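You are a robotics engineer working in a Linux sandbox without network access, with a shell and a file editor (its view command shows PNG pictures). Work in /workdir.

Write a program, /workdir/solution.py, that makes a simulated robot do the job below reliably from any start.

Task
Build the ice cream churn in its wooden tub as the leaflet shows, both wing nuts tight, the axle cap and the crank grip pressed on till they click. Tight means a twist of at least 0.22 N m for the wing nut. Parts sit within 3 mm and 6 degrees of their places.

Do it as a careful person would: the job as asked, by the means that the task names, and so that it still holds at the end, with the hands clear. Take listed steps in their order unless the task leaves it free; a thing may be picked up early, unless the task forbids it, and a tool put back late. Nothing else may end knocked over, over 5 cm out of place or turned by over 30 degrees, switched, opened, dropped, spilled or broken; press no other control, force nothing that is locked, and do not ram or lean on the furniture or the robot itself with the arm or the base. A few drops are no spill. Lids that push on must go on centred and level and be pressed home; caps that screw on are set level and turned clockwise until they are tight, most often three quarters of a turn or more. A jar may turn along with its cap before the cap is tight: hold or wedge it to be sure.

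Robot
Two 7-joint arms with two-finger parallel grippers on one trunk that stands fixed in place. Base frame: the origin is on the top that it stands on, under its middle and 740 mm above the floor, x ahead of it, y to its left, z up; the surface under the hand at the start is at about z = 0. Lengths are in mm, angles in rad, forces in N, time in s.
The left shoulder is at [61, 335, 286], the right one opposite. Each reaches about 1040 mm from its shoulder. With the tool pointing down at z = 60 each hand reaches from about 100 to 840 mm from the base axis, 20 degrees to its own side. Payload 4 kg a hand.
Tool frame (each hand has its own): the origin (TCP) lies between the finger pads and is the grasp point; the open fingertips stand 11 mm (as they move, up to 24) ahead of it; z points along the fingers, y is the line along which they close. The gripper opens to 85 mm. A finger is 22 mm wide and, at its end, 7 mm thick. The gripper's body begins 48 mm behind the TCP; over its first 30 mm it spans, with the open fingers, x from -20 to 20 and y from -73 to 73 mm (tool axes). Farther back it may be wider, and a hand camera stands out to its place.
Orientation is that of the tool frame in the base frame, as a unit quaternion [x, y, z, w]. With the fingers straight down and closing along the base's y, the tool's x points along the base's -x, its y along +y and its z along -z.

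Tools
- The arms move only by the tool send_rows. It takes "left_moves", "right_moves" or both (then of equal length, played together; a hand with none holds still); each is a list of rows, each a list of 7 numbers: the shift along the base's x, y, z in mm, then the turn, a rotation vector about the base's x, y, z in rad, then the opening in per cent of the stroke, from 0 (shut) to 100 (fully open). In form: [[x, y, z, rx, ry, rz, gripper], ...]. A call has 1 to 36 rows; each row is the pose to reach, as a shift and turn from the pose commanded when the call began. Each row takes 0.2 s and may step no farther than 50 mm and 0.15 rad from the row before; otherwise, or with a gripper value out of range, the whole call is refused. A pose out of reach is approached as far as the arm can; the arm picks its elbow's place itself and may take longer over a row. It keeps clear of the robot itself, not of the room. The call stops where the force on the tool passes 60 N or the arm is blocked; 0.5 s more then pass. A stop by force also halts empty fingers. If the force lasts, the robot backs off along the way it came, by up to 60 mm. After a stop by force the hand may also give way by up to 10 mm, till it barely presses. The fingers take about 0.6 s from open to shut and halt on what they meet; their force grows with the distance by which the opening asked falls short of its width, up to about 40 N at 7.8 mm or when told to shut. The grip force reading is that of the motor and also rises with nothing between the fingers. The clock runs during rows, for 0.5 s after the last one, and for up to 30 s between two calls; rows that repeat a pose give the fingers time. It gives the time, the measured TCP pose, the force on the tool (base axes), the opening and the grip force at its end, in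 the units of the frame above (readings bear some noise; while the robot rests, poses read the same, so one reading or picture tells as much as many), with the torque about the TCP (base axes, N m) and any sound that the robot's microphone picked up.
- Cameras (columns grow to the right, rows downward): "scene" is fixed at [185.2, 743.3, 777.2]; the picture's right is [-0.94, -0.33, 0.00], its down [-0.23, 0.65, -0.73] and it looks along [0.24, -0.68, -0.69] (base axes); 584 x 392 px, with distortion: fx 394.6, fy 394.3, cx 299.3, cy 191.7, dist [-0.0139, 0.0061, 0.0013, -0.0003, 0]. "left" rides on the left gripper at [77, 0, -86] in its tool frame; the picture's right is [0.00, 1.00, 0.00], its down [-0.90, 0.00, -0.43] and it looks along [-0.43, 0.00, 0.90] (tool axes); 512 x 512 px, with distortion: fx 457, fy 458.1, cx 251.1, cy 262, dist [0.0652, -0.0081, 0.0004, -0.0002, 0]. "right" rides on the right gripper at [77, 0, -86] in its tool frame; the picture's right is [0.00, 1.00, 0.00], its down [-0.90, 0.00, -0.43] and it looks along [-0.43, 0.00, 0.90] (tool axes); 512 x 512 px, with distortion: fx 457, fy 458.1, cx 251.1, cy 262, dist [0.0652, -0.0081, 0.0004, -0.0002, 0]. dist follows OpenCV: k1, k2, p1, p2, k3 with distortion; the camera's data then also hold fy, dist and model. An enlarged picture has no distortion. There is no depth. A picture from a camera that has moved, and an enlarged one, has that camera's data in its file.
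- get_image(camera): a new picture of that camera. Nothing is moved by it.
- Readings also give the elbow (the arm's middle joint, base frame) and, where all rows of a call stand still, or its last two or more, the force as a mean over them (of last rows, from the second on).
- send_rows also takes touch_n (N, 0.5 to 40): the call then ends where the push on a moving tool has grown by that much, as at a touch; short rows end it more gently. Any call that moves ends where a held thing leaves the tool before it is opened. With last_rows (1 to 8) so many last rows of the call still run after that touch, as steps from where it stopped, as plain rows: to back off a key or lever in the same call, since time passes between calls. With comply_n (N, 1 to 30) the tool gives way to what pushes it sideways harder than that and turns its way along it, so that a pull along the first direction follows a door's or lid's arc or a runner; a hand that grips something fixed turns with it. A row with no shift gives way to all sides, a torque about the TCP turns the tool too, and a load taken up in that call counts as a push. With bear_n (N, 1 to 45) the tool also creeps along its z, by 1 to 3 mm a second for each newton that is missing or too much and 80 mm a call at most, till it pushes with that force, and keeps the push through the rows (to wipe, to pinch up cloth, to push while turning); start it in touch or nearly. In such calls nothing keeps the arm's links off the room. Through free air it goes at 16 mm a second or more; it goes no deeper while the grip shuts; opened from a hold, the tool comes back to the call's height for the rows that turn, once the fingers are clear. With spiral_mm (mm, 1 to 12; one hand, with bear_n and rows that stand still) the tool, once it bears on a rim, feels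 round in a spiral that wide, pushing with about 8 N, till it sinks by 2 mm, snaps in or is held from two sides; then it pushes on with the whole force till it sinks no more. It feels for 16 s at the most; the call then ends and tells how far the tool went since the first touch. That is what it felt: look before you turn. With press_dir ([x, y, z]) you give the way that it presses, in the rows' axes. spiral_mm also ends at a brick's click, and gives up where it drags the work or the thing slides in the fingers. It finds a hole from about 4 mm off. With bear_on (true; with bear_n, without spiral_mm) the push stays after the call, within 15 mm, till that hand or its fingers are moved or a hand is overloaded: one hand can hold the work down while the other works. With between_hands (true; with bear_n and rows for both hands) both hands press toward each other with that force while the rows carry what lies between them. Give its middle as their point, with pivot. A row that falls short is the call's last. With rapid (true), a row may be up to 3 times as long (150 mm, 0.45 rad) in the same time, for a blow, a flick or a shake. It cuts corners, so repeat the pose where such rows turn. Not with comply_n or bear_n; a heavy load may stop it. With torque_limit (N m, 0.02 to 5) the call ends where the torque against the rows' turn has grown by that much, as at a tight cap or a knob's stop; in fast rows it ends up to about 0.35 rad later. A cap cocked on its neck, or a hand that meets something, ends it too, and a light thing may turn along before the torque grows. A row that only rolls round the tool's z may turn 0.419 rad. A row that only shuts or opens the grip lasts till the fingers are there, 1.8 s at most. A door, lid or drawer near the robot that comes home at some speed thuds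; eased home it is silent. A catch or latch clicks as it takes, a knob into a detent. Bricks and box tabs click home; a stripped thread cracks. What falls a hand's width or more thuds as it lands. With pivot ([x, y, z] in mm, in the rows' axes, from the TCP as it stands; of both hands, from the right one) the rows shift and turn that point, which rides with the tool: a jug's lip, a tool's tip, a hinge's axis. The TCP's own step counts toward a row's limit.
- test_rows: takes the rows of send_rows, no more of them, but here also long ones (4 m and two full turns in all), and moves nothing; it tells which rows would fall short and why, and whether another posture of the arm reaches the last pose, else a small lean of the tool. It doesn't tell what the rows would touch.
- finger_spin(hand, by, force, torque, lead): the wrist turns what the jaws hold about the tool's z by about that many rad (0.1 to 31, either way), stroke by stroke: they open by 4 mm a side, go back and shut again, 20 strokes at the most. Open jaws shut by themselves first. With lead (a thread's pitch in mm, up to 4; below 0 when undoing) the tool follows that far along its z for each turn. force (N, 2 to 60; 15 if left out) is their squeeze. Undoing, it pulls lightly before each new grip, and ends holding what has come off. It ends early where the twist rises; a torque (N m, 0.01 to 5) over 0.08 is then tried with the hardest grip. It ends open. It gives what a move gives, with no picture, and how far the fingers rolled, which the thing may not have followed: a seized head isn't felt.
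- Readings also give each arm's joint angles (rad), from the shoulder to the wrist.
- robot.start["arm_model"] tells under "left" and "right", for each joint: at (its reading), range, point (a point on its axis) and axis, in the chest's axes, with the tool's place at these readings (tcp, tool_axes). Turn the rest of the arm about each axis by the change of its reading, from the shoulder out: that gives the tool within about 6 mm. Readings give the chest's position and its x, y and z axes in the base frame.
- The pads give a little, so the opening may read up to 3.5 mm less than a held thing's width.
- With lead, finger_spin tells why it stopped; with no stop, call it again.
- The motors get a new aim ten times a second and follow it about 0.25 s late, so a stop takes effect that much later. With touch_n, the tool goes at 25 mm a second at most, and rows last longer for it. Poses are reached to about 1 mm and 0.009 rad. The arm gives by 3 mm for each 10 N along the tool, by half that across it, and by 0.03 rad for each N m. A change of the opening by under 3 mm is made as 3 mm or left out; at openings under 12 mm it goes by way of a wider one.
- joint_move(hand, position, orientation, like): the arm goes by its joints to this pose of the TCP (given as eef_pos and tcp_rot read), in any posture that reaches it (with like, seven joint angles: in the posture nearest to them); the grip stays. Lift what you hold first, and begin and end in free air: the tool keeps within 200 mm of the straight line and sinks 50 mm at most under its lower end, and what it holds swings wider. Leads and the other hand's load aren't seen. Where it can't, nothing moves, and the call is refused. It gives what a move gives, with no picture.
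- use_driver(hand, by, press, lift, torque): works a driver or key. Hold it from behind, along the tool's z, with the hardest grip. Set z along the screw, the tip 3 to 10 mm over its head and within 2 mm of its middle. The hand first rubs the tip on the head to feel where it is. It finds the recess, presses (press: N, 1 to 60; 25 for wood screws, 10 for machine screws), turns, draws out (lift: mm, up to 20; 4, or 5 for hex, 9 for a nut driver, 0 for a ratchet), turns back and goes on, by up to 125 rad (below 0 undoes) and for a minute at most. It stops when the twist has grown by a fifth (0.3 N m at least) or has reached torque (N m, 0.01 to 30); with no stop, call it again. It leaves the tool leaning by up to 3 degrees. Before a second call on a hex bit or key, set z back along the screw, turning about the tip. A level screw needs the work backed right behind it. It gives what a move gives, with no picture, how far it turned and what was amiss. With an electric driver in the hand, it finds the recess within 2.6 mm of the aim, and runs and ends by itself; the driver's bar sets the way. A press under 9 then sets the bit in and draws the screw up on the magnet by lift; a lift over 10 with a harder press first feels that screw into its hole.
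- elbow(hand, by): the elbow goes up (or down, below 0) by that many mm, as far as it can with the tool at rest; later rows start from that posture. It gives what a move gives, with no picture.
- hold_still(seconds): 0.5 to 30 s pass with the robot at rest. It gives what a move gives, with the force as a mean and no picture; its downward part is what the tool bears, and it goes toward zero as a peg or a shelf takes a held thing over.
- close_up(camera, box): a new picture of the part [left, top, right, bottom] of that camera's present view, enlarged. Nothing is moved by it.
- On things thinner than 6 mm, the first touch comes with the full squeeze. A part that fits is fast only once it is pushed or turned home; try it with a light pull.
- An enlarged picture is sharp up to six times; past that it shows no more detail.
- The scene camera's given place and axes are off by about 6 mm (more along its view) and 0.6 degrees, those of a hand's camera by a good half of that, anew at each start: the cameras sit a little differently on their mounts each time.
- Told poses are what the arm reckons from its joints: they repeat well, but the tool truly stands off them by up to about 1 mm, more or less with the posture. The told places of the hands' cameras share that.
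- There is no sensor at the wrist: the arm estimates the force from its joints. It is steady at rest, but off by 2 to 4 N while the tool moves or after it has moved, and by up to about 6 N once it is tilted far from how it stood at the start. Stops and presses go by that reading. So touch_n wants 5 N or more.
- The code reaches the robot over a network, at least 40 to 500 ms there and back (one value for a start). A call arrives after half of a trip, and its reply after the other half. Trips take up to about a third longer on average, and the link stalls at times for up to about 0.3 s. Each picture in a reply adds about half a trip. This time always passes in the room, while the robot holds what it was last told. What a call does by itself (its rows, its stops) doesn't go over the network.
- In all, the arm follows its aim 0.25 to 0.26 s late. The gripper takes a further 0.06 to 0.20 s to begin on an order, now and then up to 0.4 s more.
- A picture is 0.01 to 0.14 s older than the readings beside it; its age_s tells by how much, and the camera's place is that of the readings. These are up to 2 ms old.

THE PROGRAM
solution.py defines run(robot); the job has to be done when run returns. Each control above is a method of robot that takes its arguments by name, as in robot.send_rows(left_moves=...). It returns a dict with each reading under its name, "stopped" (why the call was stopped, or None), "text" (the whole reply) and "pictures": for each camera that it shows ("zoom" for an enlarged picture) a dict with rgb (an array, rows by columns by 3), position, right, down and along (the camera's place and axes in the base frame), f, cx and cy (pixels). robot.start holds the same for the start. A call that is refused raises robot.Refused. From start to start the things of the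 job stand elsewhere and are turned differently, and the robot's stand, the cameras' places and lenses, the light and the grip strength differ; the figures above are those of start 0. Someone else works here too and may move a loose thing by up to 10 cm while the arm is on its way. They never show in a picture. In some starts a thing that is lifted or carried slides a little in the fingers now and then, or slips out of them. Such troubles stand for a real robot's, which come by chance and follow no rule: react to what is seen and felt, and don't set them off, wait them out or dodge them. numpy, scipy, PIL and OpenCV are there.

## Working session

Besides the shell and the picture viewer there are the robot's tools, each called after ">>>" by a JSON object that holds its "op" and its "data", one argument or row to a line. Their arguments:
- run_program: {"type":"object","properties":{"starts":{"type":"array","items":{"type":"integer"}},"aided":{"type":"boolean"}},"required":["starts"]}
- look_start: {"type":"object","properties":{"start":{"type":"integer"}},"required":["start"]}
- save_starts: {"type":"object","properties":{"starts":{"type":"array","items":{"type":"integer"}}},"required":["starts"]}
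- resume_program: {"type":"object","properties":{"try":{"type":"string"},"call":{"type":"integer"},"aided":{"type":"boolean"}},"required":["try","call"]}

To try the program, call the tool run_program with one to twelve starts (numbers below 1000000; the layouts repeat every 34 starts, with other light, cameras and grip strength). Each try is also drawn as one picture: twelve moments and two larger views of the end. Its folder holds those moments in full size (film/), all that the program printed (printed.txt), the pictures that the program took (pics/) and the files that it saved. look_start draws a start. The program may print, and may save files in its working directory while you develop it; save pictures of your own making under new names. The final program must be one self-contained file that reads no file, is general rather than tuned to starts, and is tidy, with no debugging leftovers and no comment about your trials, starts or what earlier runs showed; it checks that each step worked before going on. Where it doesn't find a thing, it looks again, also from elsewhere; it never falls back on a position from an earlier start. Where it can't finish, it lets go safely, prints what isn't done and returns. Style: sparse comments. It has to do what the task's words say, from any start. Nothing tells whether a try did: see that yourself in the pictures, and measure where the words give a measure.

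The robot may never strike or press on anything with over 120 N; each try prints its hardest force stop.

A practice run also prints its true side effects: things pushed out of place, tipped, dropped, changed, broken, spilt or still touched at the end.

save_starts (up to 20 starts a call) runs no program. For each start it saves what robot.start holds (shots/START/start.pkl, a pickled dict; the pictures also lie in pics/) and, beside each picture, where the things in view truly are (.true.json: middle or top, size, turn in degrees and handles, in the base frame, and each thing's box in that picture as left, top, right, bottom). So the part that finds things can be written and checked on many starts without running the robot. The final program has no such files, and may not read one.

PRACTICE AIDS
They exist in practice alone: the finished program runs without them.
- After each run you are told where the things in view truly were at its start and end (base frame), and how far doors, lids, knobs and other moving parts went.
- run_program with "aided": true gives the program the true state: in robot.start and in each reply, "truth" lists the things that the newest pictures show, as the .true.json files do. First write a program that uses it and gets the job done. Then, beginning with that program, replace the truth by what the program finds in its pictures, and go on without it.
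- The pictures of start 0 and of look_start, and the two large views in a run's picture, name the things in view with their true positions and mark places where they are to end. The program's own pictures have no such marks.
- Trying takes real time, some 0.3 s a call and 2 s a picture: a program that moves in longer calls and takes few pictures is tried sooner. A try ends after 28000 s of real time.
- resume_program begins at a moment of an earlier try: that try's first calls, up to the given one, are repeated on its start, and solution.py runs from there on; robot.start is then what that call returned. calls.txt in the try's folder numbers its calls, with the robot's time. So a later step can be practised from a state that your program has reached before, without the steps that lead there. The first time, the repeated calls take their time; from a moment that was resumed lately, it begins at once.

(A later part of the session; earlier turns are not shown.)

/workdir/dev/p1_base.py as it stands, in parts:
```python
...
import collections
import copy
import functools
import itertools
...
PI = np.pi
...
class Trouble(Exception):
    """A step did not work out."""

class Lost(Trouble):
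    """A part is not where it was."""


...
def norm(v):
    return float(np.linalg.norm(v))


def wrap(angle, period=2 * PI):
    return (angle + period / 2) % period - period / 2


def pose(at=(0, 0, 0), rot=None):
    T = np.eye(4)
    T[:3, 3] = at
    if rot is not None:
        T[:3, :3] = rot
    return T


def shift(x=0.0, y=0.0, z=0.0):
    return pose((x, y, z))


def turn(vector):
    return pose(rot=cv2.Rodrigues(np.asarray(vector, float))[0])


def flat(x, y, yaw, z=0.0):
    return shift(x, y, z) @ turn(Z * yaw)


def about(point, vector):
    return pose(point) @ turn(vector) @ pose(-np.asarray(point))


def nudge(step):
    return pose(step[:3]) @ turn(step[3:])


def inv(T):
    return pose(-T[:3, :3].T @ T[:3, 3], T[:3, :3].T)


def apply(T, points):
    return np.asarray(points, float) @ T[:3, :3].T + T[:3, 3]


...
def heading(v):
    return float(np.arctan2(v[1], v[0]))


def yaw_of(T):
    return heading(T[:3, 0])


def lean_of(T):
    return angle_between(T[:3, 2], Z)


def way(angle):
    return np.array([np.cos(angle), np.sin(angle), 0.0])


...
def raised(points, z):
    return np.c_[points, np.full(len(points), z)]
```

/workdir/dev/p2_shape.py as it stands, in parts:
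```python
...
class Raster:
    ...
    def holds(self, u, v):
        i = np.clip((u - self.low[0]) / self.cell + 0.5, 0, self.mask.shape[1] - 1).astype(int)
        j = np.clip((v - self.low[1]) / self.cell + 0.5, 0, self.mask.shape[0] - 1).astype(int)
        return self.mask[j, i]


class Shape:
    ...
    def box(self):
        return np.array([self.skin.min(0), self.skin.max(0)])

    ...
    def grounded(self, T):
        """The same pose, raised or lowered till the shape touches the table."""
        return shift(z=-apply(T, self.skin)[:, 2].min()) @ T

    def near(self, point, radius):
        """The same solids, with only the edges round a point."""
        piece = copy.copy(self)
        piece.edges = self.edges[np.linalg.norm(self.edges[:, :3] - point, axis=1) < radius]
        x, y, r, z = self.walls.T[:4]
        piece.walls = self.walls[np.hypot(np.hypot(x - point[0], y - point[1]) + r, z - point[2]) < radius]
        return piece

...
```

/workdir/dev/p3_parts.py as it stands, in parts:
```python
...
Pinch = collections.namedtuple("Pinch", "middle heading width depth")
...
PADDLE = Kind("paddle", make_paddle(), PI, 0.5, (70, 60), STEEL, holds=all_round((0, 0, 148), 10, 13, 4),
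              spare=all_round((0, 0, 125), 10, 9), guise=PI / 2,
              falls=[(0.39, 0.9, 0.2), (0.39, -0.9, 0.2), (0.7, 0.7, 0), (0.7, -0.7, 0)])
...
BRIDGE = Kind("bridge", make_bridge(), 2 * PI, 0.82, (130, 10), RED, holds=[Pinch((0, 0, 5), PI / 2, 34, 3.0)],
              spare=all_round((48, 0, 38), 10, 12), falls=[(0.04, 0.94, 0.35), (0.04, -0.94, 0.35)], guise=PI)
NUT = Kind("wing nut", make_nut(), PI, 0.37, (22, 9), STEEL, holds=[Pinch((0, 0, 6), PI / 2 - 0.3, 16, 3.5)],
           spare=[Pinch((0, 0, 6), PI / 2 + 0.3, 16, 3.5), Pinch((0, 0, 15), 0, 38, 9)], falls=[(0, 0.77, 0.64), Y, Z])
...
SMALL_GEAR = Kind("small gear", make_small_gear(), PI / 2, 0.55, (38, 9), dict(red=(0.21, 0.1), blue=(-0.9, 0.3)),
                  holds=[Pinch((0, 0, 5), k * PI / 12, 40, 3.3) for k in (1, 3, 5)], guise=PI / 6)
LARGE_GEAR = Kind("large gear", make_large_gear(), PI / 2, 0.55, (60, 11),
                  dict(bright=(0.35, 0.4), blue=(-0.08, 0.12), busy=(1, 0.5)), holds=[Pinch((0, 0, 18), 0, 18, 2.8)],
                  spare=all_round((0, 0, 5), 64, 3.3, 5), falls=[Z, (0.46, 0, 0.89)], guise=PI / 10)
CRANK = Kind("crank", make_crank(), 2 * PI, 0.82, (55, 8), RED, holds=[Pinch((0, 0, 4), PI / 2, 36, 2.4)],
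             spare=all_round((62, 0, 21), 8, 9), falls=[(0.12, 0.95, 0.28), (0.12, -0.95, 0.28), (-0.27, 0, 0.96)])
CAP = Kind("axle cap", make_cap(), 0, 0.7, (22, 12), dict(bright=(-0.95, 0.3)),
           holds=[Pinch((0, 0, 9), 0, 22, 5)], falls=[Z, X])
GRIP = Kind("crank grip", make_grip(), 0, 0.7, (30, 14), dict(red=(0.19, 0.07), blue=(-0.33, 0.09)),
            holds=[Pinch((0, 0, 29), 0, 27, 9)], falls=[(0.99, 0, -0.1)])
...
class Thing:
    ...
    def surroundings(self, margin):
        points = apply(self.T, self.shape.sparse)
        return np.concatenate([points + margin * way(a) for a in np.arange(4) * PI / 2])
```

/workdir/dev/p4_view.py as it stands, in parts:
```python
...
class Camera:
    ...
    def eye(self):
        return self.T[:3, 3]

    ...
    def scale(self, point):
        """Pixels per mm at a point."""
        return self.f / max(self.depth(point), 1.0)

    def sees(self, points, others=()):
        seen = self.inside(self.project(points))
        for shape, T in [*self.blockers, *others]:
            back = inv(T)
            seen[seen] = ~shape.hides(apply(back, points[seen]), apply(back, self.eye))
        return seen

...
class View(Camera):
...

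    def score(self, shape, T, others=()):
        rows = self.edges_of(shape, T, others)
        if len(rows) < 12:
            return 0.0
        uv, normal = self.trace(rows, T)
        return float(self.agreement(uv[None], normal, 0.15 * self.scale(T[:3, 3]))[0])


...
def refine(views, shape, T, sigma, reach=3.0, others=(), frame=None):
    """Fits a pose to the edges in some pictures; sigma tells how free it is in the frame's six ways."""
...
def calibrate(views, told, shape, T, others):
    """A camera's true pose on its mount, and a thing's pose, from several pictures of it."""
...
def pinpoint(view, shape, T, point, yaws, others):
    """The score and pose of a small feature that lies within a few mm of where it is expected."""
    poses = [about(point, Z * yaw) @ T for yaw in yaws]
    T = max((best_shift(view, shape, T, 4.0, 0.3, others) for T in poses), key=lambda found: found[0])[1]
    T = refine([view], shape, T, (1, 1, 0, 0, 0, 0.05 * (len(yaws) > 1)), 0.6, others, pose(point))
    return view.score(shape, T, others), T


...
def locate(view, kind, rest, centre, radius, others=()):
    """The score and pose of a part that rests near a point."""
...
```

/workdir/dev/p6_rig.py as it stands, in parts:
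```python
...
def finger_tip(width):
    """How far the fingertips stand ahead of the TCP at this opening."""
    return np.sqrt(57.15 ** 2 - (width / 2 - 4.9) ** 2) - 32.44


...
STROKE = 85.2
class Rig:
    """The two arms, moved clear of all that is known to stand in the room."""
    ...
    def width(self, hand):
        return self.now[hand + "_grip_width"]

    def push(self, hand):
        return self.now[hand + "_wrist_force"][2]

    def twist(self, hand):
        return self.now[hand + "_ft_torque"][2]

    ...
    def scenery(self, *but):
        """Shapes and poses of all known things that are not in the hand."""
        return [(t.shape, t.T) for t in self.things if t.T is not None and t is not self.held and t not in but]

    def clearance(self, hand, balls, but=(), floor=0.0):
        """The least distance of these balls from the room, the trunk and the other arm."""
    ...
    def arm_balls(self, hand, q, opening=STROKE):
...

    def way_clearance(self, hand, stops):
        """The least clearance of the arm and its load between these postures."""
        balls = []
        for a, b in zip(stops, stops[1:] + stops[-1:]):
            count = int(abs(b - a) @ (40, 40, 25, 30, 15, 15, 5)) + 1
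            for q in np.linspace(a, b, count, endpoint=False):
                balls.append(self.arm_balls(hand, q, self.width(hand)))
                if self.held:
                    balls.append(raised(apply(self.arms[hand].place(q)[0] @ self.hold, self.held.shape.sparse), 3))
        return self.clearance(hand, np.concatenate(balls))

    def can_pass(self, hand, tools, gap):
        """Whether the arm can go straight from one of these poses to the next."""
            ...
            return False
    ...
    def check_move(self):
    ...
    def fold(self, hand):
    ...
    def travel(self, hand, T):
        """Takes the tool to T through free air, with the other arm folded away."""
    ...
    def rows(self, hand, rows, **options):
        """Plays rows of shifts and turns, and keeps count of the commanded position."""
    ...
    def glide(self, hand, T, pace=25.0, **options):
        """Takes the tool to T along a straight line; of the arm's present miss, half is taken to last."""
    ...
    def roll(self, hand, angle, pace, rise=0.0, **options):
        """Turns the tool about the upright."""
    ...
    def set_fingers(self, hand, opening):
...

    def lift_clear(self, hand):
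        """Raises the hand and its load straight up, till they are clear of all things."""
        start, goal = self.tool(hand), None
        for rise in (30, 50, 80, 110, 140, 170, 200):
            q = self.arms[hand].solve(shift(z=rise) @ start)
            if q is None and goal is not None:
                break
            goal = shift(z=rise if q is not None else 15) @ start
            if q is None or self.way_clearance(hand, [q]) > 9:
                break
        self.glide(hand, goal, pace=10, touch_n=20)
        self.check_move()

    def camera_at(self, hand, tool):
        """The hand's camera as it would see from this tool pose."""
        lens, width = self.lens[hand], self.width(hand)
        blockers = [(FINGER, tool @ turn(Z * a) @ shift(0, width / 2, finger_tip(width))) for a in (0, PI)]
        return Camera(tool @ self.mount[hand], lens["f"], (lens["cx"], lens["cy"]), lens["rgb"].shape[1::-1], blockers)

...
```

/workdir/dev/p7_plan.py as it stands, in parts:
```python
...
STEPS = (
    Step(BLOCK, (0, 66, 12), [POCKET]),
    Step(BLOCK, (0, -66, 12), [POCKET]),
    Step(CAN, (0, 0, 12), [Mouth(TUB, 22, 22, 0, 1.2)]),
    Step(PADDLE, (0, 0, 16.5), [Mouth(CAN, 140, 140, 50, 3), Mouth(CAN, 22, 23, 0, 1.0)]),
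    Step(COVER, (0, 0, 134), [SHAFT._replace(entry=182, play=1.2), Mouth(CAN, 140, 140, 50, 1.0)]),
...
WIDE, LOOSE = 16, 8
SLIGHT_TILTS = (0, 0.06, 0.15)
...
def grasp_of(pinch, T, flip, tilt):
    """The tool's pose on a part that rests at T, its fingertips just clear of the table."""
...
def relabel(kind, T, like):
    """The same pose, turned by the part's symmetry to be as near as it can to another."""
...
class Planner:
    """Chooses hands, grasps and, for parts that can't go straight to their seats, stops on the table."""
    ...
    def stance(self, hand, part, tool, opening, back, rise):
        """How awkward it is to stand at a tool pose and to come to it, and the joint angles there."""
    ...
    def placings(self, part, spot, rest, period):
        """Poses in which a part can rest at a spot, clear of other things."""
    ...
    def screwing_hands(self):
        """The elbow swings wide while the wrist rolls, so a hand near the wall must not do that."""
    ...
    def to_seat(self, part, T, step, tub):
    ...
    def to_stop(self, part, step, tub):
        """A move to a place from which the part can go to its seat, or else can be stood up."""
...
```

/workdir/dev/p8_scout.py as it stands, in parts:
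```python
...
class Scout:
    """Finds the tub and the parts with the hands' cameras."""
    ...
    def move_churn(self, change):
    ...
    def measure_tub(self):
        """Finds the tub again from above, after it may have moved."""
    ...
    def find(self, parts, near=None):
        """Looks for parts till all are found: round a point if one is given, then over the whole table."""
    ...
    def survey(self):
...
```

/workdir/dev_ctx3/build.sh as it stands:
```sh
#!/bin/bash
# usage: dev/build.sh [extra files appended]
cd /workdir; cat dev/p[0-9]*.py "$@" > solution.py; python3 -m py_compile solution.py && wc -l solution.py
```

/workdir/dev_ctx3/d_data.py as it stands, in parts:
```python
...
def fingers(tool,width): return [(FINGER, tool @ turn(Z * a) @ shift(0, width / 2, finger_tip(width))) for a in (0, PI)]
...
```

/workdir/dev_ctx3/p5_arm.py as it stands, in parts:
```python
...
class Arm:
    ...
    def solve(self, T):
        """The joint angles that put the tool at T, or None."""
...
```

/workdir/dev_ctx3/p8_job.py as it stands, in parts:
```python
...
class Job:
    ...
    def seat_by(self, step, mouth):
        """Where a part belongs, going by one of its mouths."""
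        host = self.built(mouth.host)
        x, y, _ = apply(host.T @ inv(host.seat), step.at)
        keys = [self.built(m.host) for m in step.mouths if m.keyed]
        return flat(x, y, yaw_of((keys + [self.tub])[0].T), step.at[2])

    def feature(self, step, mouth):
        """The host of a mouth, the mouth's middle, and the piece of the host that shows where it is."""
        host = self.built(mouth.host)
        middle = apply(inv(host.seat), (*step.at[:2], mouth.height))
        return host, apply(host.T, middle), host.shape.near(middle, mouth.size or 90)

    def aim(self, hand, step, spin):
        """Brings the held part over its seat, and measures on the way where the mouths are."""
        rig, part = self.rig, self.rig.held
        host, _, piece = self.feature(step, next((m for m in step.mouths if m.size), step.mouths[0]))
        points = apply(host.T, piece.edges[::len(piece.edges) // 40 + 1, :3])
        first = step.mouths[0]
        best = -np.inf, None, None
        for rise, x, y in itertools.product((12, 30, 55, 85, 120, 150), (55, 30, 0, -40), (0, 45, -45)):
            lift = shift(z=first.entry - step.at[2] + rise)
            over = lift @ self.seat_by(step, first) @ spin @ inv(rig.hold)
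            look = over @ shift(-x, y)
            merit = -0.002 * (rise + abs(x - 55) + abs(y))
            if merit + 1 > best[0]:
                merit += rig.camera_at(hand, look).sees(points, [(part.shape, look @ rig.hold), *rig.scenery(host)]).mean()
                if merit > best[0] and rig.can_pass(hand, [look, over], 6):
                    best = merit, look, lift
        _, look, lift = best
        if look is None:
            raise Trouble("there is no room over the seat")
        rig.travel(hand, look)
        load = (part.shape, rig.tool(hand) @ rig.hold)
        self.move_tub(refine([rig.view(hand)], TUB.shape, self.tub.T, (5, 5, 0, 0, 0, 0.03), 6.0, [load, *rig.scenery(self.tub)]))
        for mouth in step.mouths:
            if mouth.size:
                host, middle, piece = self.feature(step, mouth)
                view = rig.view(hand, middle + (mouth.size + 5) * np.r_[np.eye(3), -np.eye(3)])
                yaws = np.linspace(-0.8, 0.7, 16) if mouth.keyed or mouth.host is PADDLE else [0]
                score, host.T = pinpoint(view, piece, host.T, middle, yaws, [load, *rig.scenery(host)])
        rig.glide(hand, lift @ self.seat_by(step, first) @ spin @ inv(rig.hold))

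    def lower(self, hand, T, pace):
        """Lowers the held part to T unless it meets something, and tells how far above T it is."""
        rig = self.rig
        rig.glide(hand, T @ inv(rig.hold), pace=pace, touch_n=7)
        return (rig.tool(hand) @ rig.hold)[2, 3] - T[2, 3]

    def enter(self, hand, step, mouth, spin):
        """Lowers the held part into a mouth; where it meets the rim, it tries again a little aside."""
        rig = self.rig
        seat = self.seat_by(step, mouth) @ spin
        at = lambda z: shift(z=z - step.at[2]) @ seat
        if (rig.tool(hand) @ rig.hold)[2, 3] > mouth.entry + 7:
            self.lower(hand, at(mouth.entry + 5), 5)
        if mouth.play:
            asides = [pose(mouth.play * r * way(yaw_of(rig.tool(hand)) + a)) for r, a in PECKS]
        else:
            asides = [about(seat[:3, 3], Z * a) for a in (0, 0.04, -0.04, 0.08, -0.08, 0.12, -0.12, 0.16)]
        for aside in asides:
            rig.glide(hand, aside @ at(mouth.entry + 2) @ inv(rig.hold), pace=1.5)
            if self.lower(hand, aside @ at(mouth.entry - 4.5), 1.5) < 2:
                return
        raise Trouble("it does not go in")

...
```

```bash
cd /workdir && python3 - <<'E'
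p='dev/p6_rig.py'
s=open(p).read()
a=s.index('    def lift_clear'); b=s.index('    def camera_at')
s=s[:a]+'''    def lift_clear(self, hand):
        """Raises the hand and its load straight up till they are clear of all things, as far as the arm reaches."""
        start = goal = self.tool(hand)
        for rise in (10, 20, 30, 50, 80, 110, 140, 170, 200):
            q = self.arms[hand].solve(shift(z=rise) @ start)
            if q is None:
                break
            goal = shift(z=rise) @ start
            if rise >= 30 and self.way_clearance(hand, [q]) > 9:
                break
        self.glide(hand, goal, pace=10, touch_n=20)
        self.check_move()

'''+s[b:]
s=s.replace("balls.append(self.arm_balls(hand, q, self.width(hand)))","balls.append(self.arm_balls(hand, q, max(self.width(hand), self.opening[hand])))")
open(p,'w').write(s)
E
cat > dev/p9_job.py <<'E'

# ---------------------------------------------------------------- the job

PECKS = [(0, 0), (0, 0)] + [(1, k * PI / 2) for k in (0, 2, 1, 3)] + [(1.7, k * PI / 4) for k in (1, 5, 3, 7, 0, 4, 2, 6)]
IN_HAND = (0.3, 0.3, 1.0, 0.01, 0.02, 0.03)
PITCH = 1.25
STUD_REACH = 690


class Job:
    def __init__(self, robot):
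        self.rig = Rig(robot)
        self.scout, self.planner = Scout(self.rig), Planner(self.rig)
        self.tub = self.scout.tub

    def built(self, kind):
        return next((t for t in self.rig.things if t.kind is kind and t.seat is not None), None)

    # ---- taking and leaving parts

    def approach(self, part, plan):
        """Brings the open fingers round a part, which is measured twice on the way."""
        rig, hand, kind = self.rig, plan.hand, part.kind
        self.scout.calibrate(hand)
        part.T, opening = plan.start, plan.width + WIDE
        if opening < rig.width(hand):
            rig.set_fingers(hand, opening)
        rig.opening[hand] = opening
        tool = part.T @ plan.grasp
        looks = (tool @ shift(-x, 0, -z) for z in (110, 85, 60) for x in (45, 20, 0))
        rig.travel(hand, next((T for T in looks if rig.can_pass(hand, [T, tool @ shift(z=-45)], 4)), tool @ shift(z=-45)))
        others = rig.scenery(part)
        first = rig.view(hand, part.surroundings(14))
        score, T = locate(first, kind, part.T, part.middle, 12, others)
        if score < 0.55 * kind.clarity:
            raise Lost(f"the {part.name} is not where it was")
        part.T = relabel(kind, T, part.T)
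        if not self.planner.stance(hand, part, part.T @ plan.grasp, opening, 40, 15):
            raise Trouble(f"the {part.name} needs another grasp")
        rig.glide(hand, part.T @ plan.grasp @ shift(z=-42))
        rig.check_move()
        second = rig.view(hand, part.surroundings(8))
        T = refine([first, second], part.shape, part.T, (5, 5, 1, 0, 0, 0.1), 2.0, others)
        if second.score(part.shape, T, others) < 0.35 * kind.clarity:
            raise Lost(f"the {part.name} is not where it was")
        part.T = shift(z=part.T[2, 3] - T[2, 3]) @ T
        self.planner.shunned.append(part.T @ plan.grasp)
        rig.glide(hand, part.T @ plan.grasp, pace=6, touch_n=12)
        if rig.now["stopped"]:
            raise Lost(f"the fingers met something at the {part.name}")

    def pick(self, part, plan):
        rig, hand = self.rig, plan.hand
        self.approach(part, plan)
        hold = inv(rig.tool(hand)) @ part.T
        hold[1, 3] = inv(plan.grasp)[1, 3]
        rig.set_fingers(hand, 0)
        if not max(1.5, plan.width - 6) < rig.width(hand) < plan.width + 4:
            raise Lost(f"the fingers missed the {part.name}")
        rig.held, rig.hold, rig.squeezed = part, hold, rig.width(hand)
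        self.planner.shunned.pop()
        rig.lift_clear(hand)
        self.measure_hold()

    def measure_hold(self):
        """Measures how the held part sits in the fingers, where it may have slid or swung."""
        rig, part = self.rig, self.rig.held
        points = apply(rig.load, part.shape.sparse)
        view = rig.view(rig.hand, np.r_[points - 6, points + 6])
        frame = rig.tool(rig.hand) @ shift(z=finger_tip(rig.width(rig.hand)) - 4)
        T = refine([view], part.shape, rig.load, IN_HAND, 2.5, frame=frame)
        score = view.score(part.shape, T)
        if score < 0.7 * part.kind.clarity:
            slides = itertools.product((0, -4, 4), (0, 4, 8, 12), (0, -0.12, 0.12, -0.25, 0.25, -0.45, 0.45, -0.7, 0.7))
            poses = [frame @ nudge((x, 0, z, 0, tilt, 0)) @ inv(frame) @ rig.load for x, z, tilt in slides]
            poses.sort(key=lambda T: -view.score(part.shape, T, slack=1.5))
            poses = [refine([view], part.shape, T, np.multiply(IN_HAND, 3), 4.0, frame=frame) for T in poses[:5]]
            score, T = max([(score, T)] + [(view.score(part.shape, T) - 0.06, T) for T in poses], key=lambda f: f[0])
        if score < 0.3 * part.kind.clarity:
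            raise Trouble(f"it is not clear how the {part.name} sits in the fingers")
        rig.hold = inv(rig.tool(rig.hand)) @ T

    def lower(self, T, pace):
        """Lowers the held part to T unless it meets something, and tells how far above T it is."""
        rig = self.rig
        rig.glide(rig.hand, T @ inv(rig.hold), pace=pace, touch_n=7)
        return rig.load[2, 3] - T[2, 3]

    def release(self):
        rig = self.rig
        rig.held.T, rig.held = rig.load, None
        self.back_off()

    def back_off(self):
        rig, hand = self.rig, self.rig.hand
        rig.set_fingers(hand, max(rig.opening[hand], min(rig.width(hand) + LOOSE, STROKE)))
        rig.glide(hand, rig.tool(hand) @ shift(z=-24), pace=10)

    def put_down(self, goals):
        """Leaves the held part on the table in one of these poses, the first if it can."""
        rig, hand, part = self.rig, self.rig.hand, self.rig.held
        stances = [(self.planner.stance(hand, part, T @ inv(rig.hold), rig.width(hand) + LOOSE, 24, 30), T) for T in goals]
        costs = [(stance[0] + (T is not goals[0]), T) for stance, T in stances if stance]
        if not costs:
            raise Trouble(f"there is no place for the {part.name}")
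        goal = min(costs, key=lambda option: option[0])[1]
        rig.travel(hand, shift(z=30) @ goal @ inv(rig.hold))
        with contextlib.suppress(Unclear):
            self.measure_hold()
        if self.lower(shift(z=6) @ goal, 5) < 15:
            self.lower(shift(z=-2) @ goal, 1.5)
        self.release()
        part.T = goal
        rig.lift_clear(hand)

    def set_aside(self):
        """Leaves the held part anywhere: upright if that can be done, else as it hangs."""
        rig, part = self.rig, self.rig.held
        rig.lift_clear(rig.hand)
        spots = self.planner.spots(part)
        hanging = part.shape.grounded(pose(rot=rig.load[:3, :3]))
        for rest in (np.eye(4), hanging):
            goals = [T for spot in spots for T in self.planner.placings(part, spot, rest, 2 * PI)]
            if any(self.planner.stance(rig.hand, part, T @ inv(rig.hold), rig.width(rig.hand) + LOOSE, 24, 30) for T in goals):
                break
        self.put_down(goals)

    # ---- putting parts in

    def seat_by(self, step, mouth):
        """Where a part belongs, going by one of its mouths."""
        host = self.built(mouth.host)
        x, y, _ = apply(host.T @ inv(host.seat), step.at)
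        keys = [self.built(m.host) for m in step.mouths if m.keyed]
        return flat(x, y, yaw_of((keys + [self.tub])[0].T), step.at[2])

    def feature(self, step, mouth):
        """The host of a mouth, the mouth's middle, and the piece of the host that shows where it is."""
        host = self.built(mouth.host)
        middle = apply(inv(host.seat), (*step.at[:2], mouth.height))
        return host, apply(host.T, middle), host.shape.near(middle, mouth.size or 90)

    def lookout(self, step, spin):
        """A tool pose near the seat from which the mouth shows past the held part, and the lift over the seat there."""
        rig, hand, first = self.rig, self.rig.hand, step.mouths[0]
        host, _, piece = self.feature(step, next((m for m in step.mouths if m.size), first))
        points = apply(host.T, piece.edges[::len(piece.edges) // 40 + 1, :3])
        best = -np.inf, None, None
        for rise, x, y in itertools.product((22, 12, 35, 55, 85, 120, 150), (55, 30, 0, -40), (0, 45, -45)):
            lift = shift(z=first.entry - step.at[2] + rise)
            over = lift @ self.seat_by(step, first) @ spin @ inv(rig.hold)
            look = over @ shift(-x, y)
            merit = -0.002 * (2 * abs(rise - 22) + abs(x - 55) + abs(y))
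            if merit + 1 > best[0]:
                merit += rig.camera_at(hand, look).sees(points, [(rig.held.shape, look @ rig.hold), *rig.scenery(host)]).mean()
                if merit > best[0] and rig.can_pass(hand, [look, over], 6):
                    best = merit, look, lift
        if best[1] is None:
            raise Trouble("there is no room over the seat")
        return best[1:]

    def aim(self, step, spin):
        """Brings the held part over its seat, and measures on the way where the mouths are."""
        rig, hand = self.rig, self.rig.hand
        look, lift = self.lookout(step, spin)
        rig.travel(hand, look)
        self.measure_hold()
        view, load = rig.view(hand), (rig.held.shape, rig.load)
        anchor = self.built(BRIDGE) or self.tub
        others = [load, *rig.scenery(anchor)]
        T = refine([view], anchor.shape, anchor.T, (3, 3, 0, 0, 0, 0.001 if anchor is self.tub else 0.01), 5.0, others)
        if view.score(anchor.shape, T, others) < 0.35 * anchor.kind.clarity:
            raise Trouble("the tub is not where it was")
        self.scout.move_churn(T @ inv(anchor.T))
        for mouth in step.mouths:
            if mouth.size:
                host, middle, piece = self.feature(step, mouth)
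                view = rig.view(hand, middle + (mouth.size + 5) * np.r_[np.eye(3), -np.eye(3)])
                yaws = np.linspace(-0.8, 0.7, 16) if mouth.keyed or mouth.host is PADDLE else [0]
                score, T = pinpoint(view, piece, host.T, middle, yaws, [load, *rig.scenery(host)])
                if score > 0.25:
                    host.T = T
        rig.glide(hand, lift @ self.seat_by(step, step.mouths[0]) @ spin @ inv(rig.hold))
        rig.check_move()
        self.measure_hold()

    def enter(self, step, mouth, spin):
        """Lowers the held part into a mouth; where it meets the rim, it tries again a little aside."""
        rig, hand = self.rig, self.rig.hand
        entry = shift(z=mouth.entry - step.at[2]) @ self.seat_by(step, mouth) @ spin
        if rig.load[2, 3] > mouth.entry + 7 and not any(self.lower(shift(z=4) @ entry, 5) < 2.5 for _ in range(3)):
            raise Trouble("something is in the way")
        if mouth.play:
            asides = [pose(mouth.play * r * way(yaw_of(rig.tool(hand)) + a)) for r, a in PECKS]
        else:
            asides = [about(entry[:3, 3], Z * a) for a in (0, 0.04, -0.04, 0.08, -0.08, 0.12, -0.12, 0.16)]
        for k, aside in enumerate(asides):
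            if k:
                rig.glide(hand, shift(z=3) @ aside @ entry @ inv(rig.hold), pace=2)
            if self.lower(shift(z=-4.5) @ aside @ entry, 1.5) < 2:
                return
        raise Trouble(f"the {rig.held.name} does not go in")

    def settle(self, step):
        """Lowers the held part the rest of the way, easing it to and fro if it sticks."""
        rig = self.rig
        seat = shift(z=step.at[2] - rig.load[2, 3]) @ rig.load
        short = 5.0 if step.kind in (CAP, GRIP) else 1.8
        for r, a in PECKS[:6]:
            if self.lower(shift(z=-1.5) @ pose(0.7 * r * way(a)) @ seat, 3) < 1.5 + short:
                return
            rig.glide(rig.hand, shift(z=2) @ rig.tool(rig.hand))
        raise Trouble(f"the {rig.held.name} does not go home")

    def line_up(self, spin):
        """Turns the held part, and what is geared to it, to stand as in the leaflet."""
        rig = self.rig
        off = yaw_of(inv(rig.load) @ self.tub.T @ spin)
        if abs(off) > 0.03:
            rig.glide(rig.hand, shift(z=0.8) @ about(rig.load[:3, 3], Z * off) @ rig.tool(rig.hand))

    def insert(self, step, spin):
        rig = self.rig
        for tries_left in (2, 1, 0):
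            try:
                self.aim(step, spin)
                rig.heard = ""
                for mouth in step.mouths:
                    self.enter(step, mouth, spin)
                if step.kind is NUT:
                    return self.start_thread()
                self.settle(step)
                if step.kind in (SMALL_GEAR, LARGE_GEAR, CRANK):
                    self.line_up(spin)
                return
            except Trouble as trouble:
                if not (tries_left and rig.held):
                    raise
                report(trouble)
                rig.lift_clear(rig.hand)
                self.scout.measure_tub()

    def measure(self, part):
        """The score of a part close before the hand, whose pose is brought up to date."""
        view, others = self.rig.view(self.rig.hand, part.surroundings(6)), self.rig.scenery(part)
        part.T = refine([view], part.shape, part.T, (1.5, 1.5, 1, 0.02, 0.02, 0.1), 3.0, others)
        return view.score(part.shape, part.T, others)

    def inspect(self, part, step):
        """Checks that a part that was let go sits in its seat, and counts it as built in."""
        seat = self.seat_by(step, step.mouths[-1])
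        if self.measure(part) < 0.3 * part.kind.clarity:
            raise Lost(f"the {part.name} is not in its seat")
        miss = part.T[:3, 3] - seat[:3, 3]
        if norm(miss[:2]) > 4 or miss[2] > (7 if part.kind in (CAP, GRIP) else 4) or lean_of(part.T) > 0.1:
            raise Trouble(f"the {part.name} does not sit right")
        part.seat = pose(step.at)
        xy = part.T[:2, 3] if part.kind in (CAP, GRIP) else seat[:2, 3]
        part.T = relabel(part.kind, flat(*xy, yaw_of(part.T), step.at[2]), self.tub.T)

    # ---- wing nuts

    def stroke_start(self, at, hold):
        """The heading of a nut from which the wrist best makes a clockwise half turn."""
        def strain(yaw):
            ends = [self.rig.arms[self.rig.hand].solve(pose(at) @ turn(Z * (yaw - a)) @ inv(hold)) for a in (0, PI / 2, PI)]
            return np.inf if any(q is None for q in ends) else max(abs(q[6]) for q in ends)

        return min(np.arange(0, 2 * PI, 0.1), key=strain)

    def start_thread(self):
        """Sets the held nut on its stud, gives it half a turn and tries it with a light pull."""
        rig, hand = self.rig, self.rig.hand
        self.lower(shift(z=-3) @ rig.load, 1)
        rig.roll(hand, -PI, 0.16, -PITCH / 2, torque_limit=0.6)
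        before, height = rig.push(hand), rig.load[2, 3]
        rig.glide(hand, shift(z=4) @ rig.tool(hand), pace=0.8, touch_n=7)
        if not rig.now["stopped"] and before - rig.push(hand) < 5:
            raise Trouble("the wing nut did not take the thread")
        rig.glide(hand, shift(z=height - rig.load[2, 3]) @ rig.tool(hand))

    def feels_tight(self, slack):
        """Turns on in small steps, and tells whether the twist comes to about twice what is asked."""
        rig, twists = self.rig, []
        while len(twists) < 10:
            twists.append(rig.twist(rig.hand) - slack)
            recent = np.mean(twists[-3:])
            if twists[-1] > 0.75 or (len(twists) >= 3 and recent > 0.48):
                return True
            if len(twists) >= 4 and recent < 0.15:
                break
            rig.roll(rig.hand, -0.1, 0.06)
        return False

    def tighten(self, nut):
        """Runs a nut down by half turns. The fingers hold its hub, and their edges drive its wings."""
        rig, hand, down = self.rig, self.rig.hand, nut.seat[2, 3]
        grasp = grasp_of(NUT.holds[0], np.eye(4), 0, 0)
        start, idle = self.stroke_start(nut.T[:3, 3], inv(grasp)), []
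        rig.set_fingers(hand, 48)
        if norm(rig.tool(hand)[:3, 3] - apply(nut.T, grasp[:3, 3])) > 10:
            rig.travel(hand, flat(*nut.T[:2, 3], start, nut.T[2, 3] + 24) @ grasp)
        for _ in range(22):
            rig.roll(hand, wrap(start - yaw_of(rig.tool(hand) @ inv(grasp)) - 2.1) + 2.1, 0.4)
            idle.append(rig.twist(hand))
            if self.measure(nut) < 0.4 * NUT.clarity:
                nut.seat = None
                raise Lost("the wing nut is not on its stud")
            early = wrap(yaw_of(nut.T) - start + 1.1, PI) - 1.1
            nut.T = flat(*nut.T[:2, 3], start + early, max(nut.T[2, 3], down))
            rig.glide(hand, nut.T @ grasp, pace=5, touch_n=12)
            rig.set_fingers(hand, 0)
            hold = inv(rig.tool(hand)) @ nut.T
            rig.roll(hand, -PI - early, 0.16, -PITCH / 2, torque_limit=0.5)
            resists = rig.now["stopped"] or rig.twist(hand) - np.median(idle) > 0.3
            tight = resists and nut.T[2, 3] < down + 2.5 and self.feels_tight(np.median(idle))
            nut.T = rig.tool(hand) @ hold
            rig.set_fingers(hand, 48)
            if tight:
                return self.back_off()
        raise Trouble("the wing nut does not come tight")

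    # ---- push fits

    def press(self, part):
        """Presses a part on with the shut fingertips, harder and harder till it clicks."""
        rig, hand = self.rig, self.rig.hand
        clicked = lambda: "snap" in rig.heard or "click" in rig.heard
        if clicked():
            return
        top = apply(part.T, Z * part.shape.box[1, 2])
        tool = pose(top, rig.tool(hand)[:3, :3]) @ shift(z=-finger_tip(0))
        rig.travel(hand, shift(z=12) @ tool)
        rig.set_fingers(hand, 0)
        idle = rig.push(hand)
        rig.glide(hand, shift(z=-3) @ tool, pace=2, touch_n=7)
        depth = 0.0
        while not clicked() and rig.push(hand) - idle < 49 and depth < 24:
            rig.rows(hand, [(0, 0, -1, 0, 0, 0), (0, 0, -2, 0, 0, 0)])
            depth += 2
        rig.rows(hand, np.linspace(0, (0, 0, depth + 10, 0, 0, 0), 5)[1:])
        if not clicked():
            self.measure(part)
            raise Trouble(f"the {part.name} did not click")

    # ---- the whole

    def draw_tub(self):
        """Draws the tub a little nearer, if a stud is too far for a hand that points down."""
        rig, tub = self.rig, self.tub
        studs = apply(tub.T, [step.at for step in STEPS if step.kind is NUT])
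        pulls = [min(((rig.arms[h].root[:3, 3] - stud) * (1, 1, 0) for h in self.planner.screwing_hands()), key=norm)
                 for stud in studs]
        pull = max(pulls, key=norm)
        if norm(pull) < STUD_REACH:
            return
        for aside in (0, 0.3, -0.3, 0.6, -0.6):
            bearing = heading(pull) + aside
            goal = pose(min(norm(pull) - STUD_REACH + 12, 40) * way(bearing)) @ tub.T
            if rig.clearance(rig.hand, raised(apply(goal, tub.shape.skin[::7]), 0), [tub], -200) > 3:
                headings = bearing - yaw_of(tub.T) + np.array([0, 0.2, -0.2, 0.4, -0.4])
                pinches = [Pinch(89 * way(a) + 104 * Z, a, 8, 8) for a in headings]
                plan = self.planner.best(tub, tub.T, [goal, goal @ turn(Z * PI)], 30, SLIGHT_TILTS, pinches)
                if plan:
                    break
        else:
            raise Trouble("the tub is too far away")
        self.approach(tub, plan)
        rig.set_fingers(plan.hand, 0)
        rig.glide(plan.hand, goal @ inv(tub.T) @ rig.tool(plan.hand), pace=3, touch_n=30)

    def advance(self, part, step):
        """Makes the next move with a part that is not yet in its seat."""
        rig = self.rig
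        plan = self.planner.to_seat(part, part.T, step, self.tub.T)
        if plan is None:
            plan = self.planner.to_stop(part, step, self.tub.T)
            self.pick(part, plan)
            return self.put_down(plan.goals)
        spin = inv(self.tub.T @ pose(step.at)) @ plan.goals[0]
        self.pick(part, plan)
        if part.kind is NUT:
            spin = turn(Z * (self.stroke_start(apply(self.tub.T, step.at), rig.hold) - yaw_of(self.tub.T)))
        self.insert(step, spin)
        if part.kind is NUT:
            part.T, part.seat, rig.held = rig.load, pose(step.at), None
        else:
            self.release()
            self.inspect(part, step)

    def recover(self):
        """Gets the hand empty and into free air."""
        if self.rig.held:
            self.set_aside()
        else:
            self.back_off()
            self.rig.lift_clear(self.rig.hand)

    def build(self, step):
        """Does one step of the leaflet, and tries again where it fails."""
        loose = [part for part in self.scout.parts if part.kind is step.kind and part.seat is None]
        part = min(loose, key=lambda part: self.planner.to_seat(part, part.T, step, self.tub.T) is None)
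        trouble = last_seen = None
        for _ in range(10):
            try:
                if trouble:
                    self.recover()
                    trouble = None
                if part.T is None:
                    self.scout.find([part], last_seen)
                if part.seat is None:
                    self.advance(part, step)
                if part.seat is not None:
                    if part.kind is NUT:
                        self.tighten(part)
                    elif part.kind in (CAP, GRIP):
                        self.press(part)
                    return self.rig.lift_clear(self.rig.hand)
            except Trouble as error:
                report(trouble := error)
                if isinstance(error, Lost):
                    last_seen, part.T = part.middle, None
        raise Trouble(f"the {part.name} could not be built in")

    def prepare(self):
        self.scout.survey()
        self.planner.ground = Delaunay([thing.middle[:2] for thing in self.scout.parts])

    def stand_back(self):
        for action in (self.recover, lambda: self.rig.fold(self.rig.hand)):
            try:
                action()
            except Trouble as trouble:
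                report(trouble)


def report(trouble):
    print(f"Trouble: {trouble}.")


def run(robot):
    job, left = Job(robot), list(STEPS)
    try:
        job.prepare()
        while left:
            job.build(left[0])
            left.pop(0)
    except Trouble as trouble:
        report(trouble)
    finally:
        job.stand_back()
    print("Not done: " + ", ".join(step.kind.name for step in left) if left else "The churn is built.")
E
python3 - <<'E'
def sub(path, old, new, count=1):
    s=open(path).read(); assert old in s,(path,old); open(path,'w').write(s.replace(old,new,count))
import os; os.chdir('/workdir')
sub('dev/p1_base.py','import copy\n','import contextlib\nimport copy\n')
sub('dev/p1_base.py','''class Lost(Trouble):''','''class Unclear(Trouble):
    """A picture does not show how a part sits in the fingers."""


class Lost(Trouble):''')
sub('dev/p9_job.py','raise Trouble(f"it is not clear how','raise Unclear(f"it is not clear how')
sub('dev/p4_view.py','def score(self, shape, T, others=()):','def score(self, shape, T, others=(), slack=0.15):')
sub('dev/p4_view.py','0.15 * self.scale(T[:3, 3]))[0])','slack * self.scale(T[:3, 3]))[0])')
E
dev/build.sh
```

```text
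1803 solution.py
```

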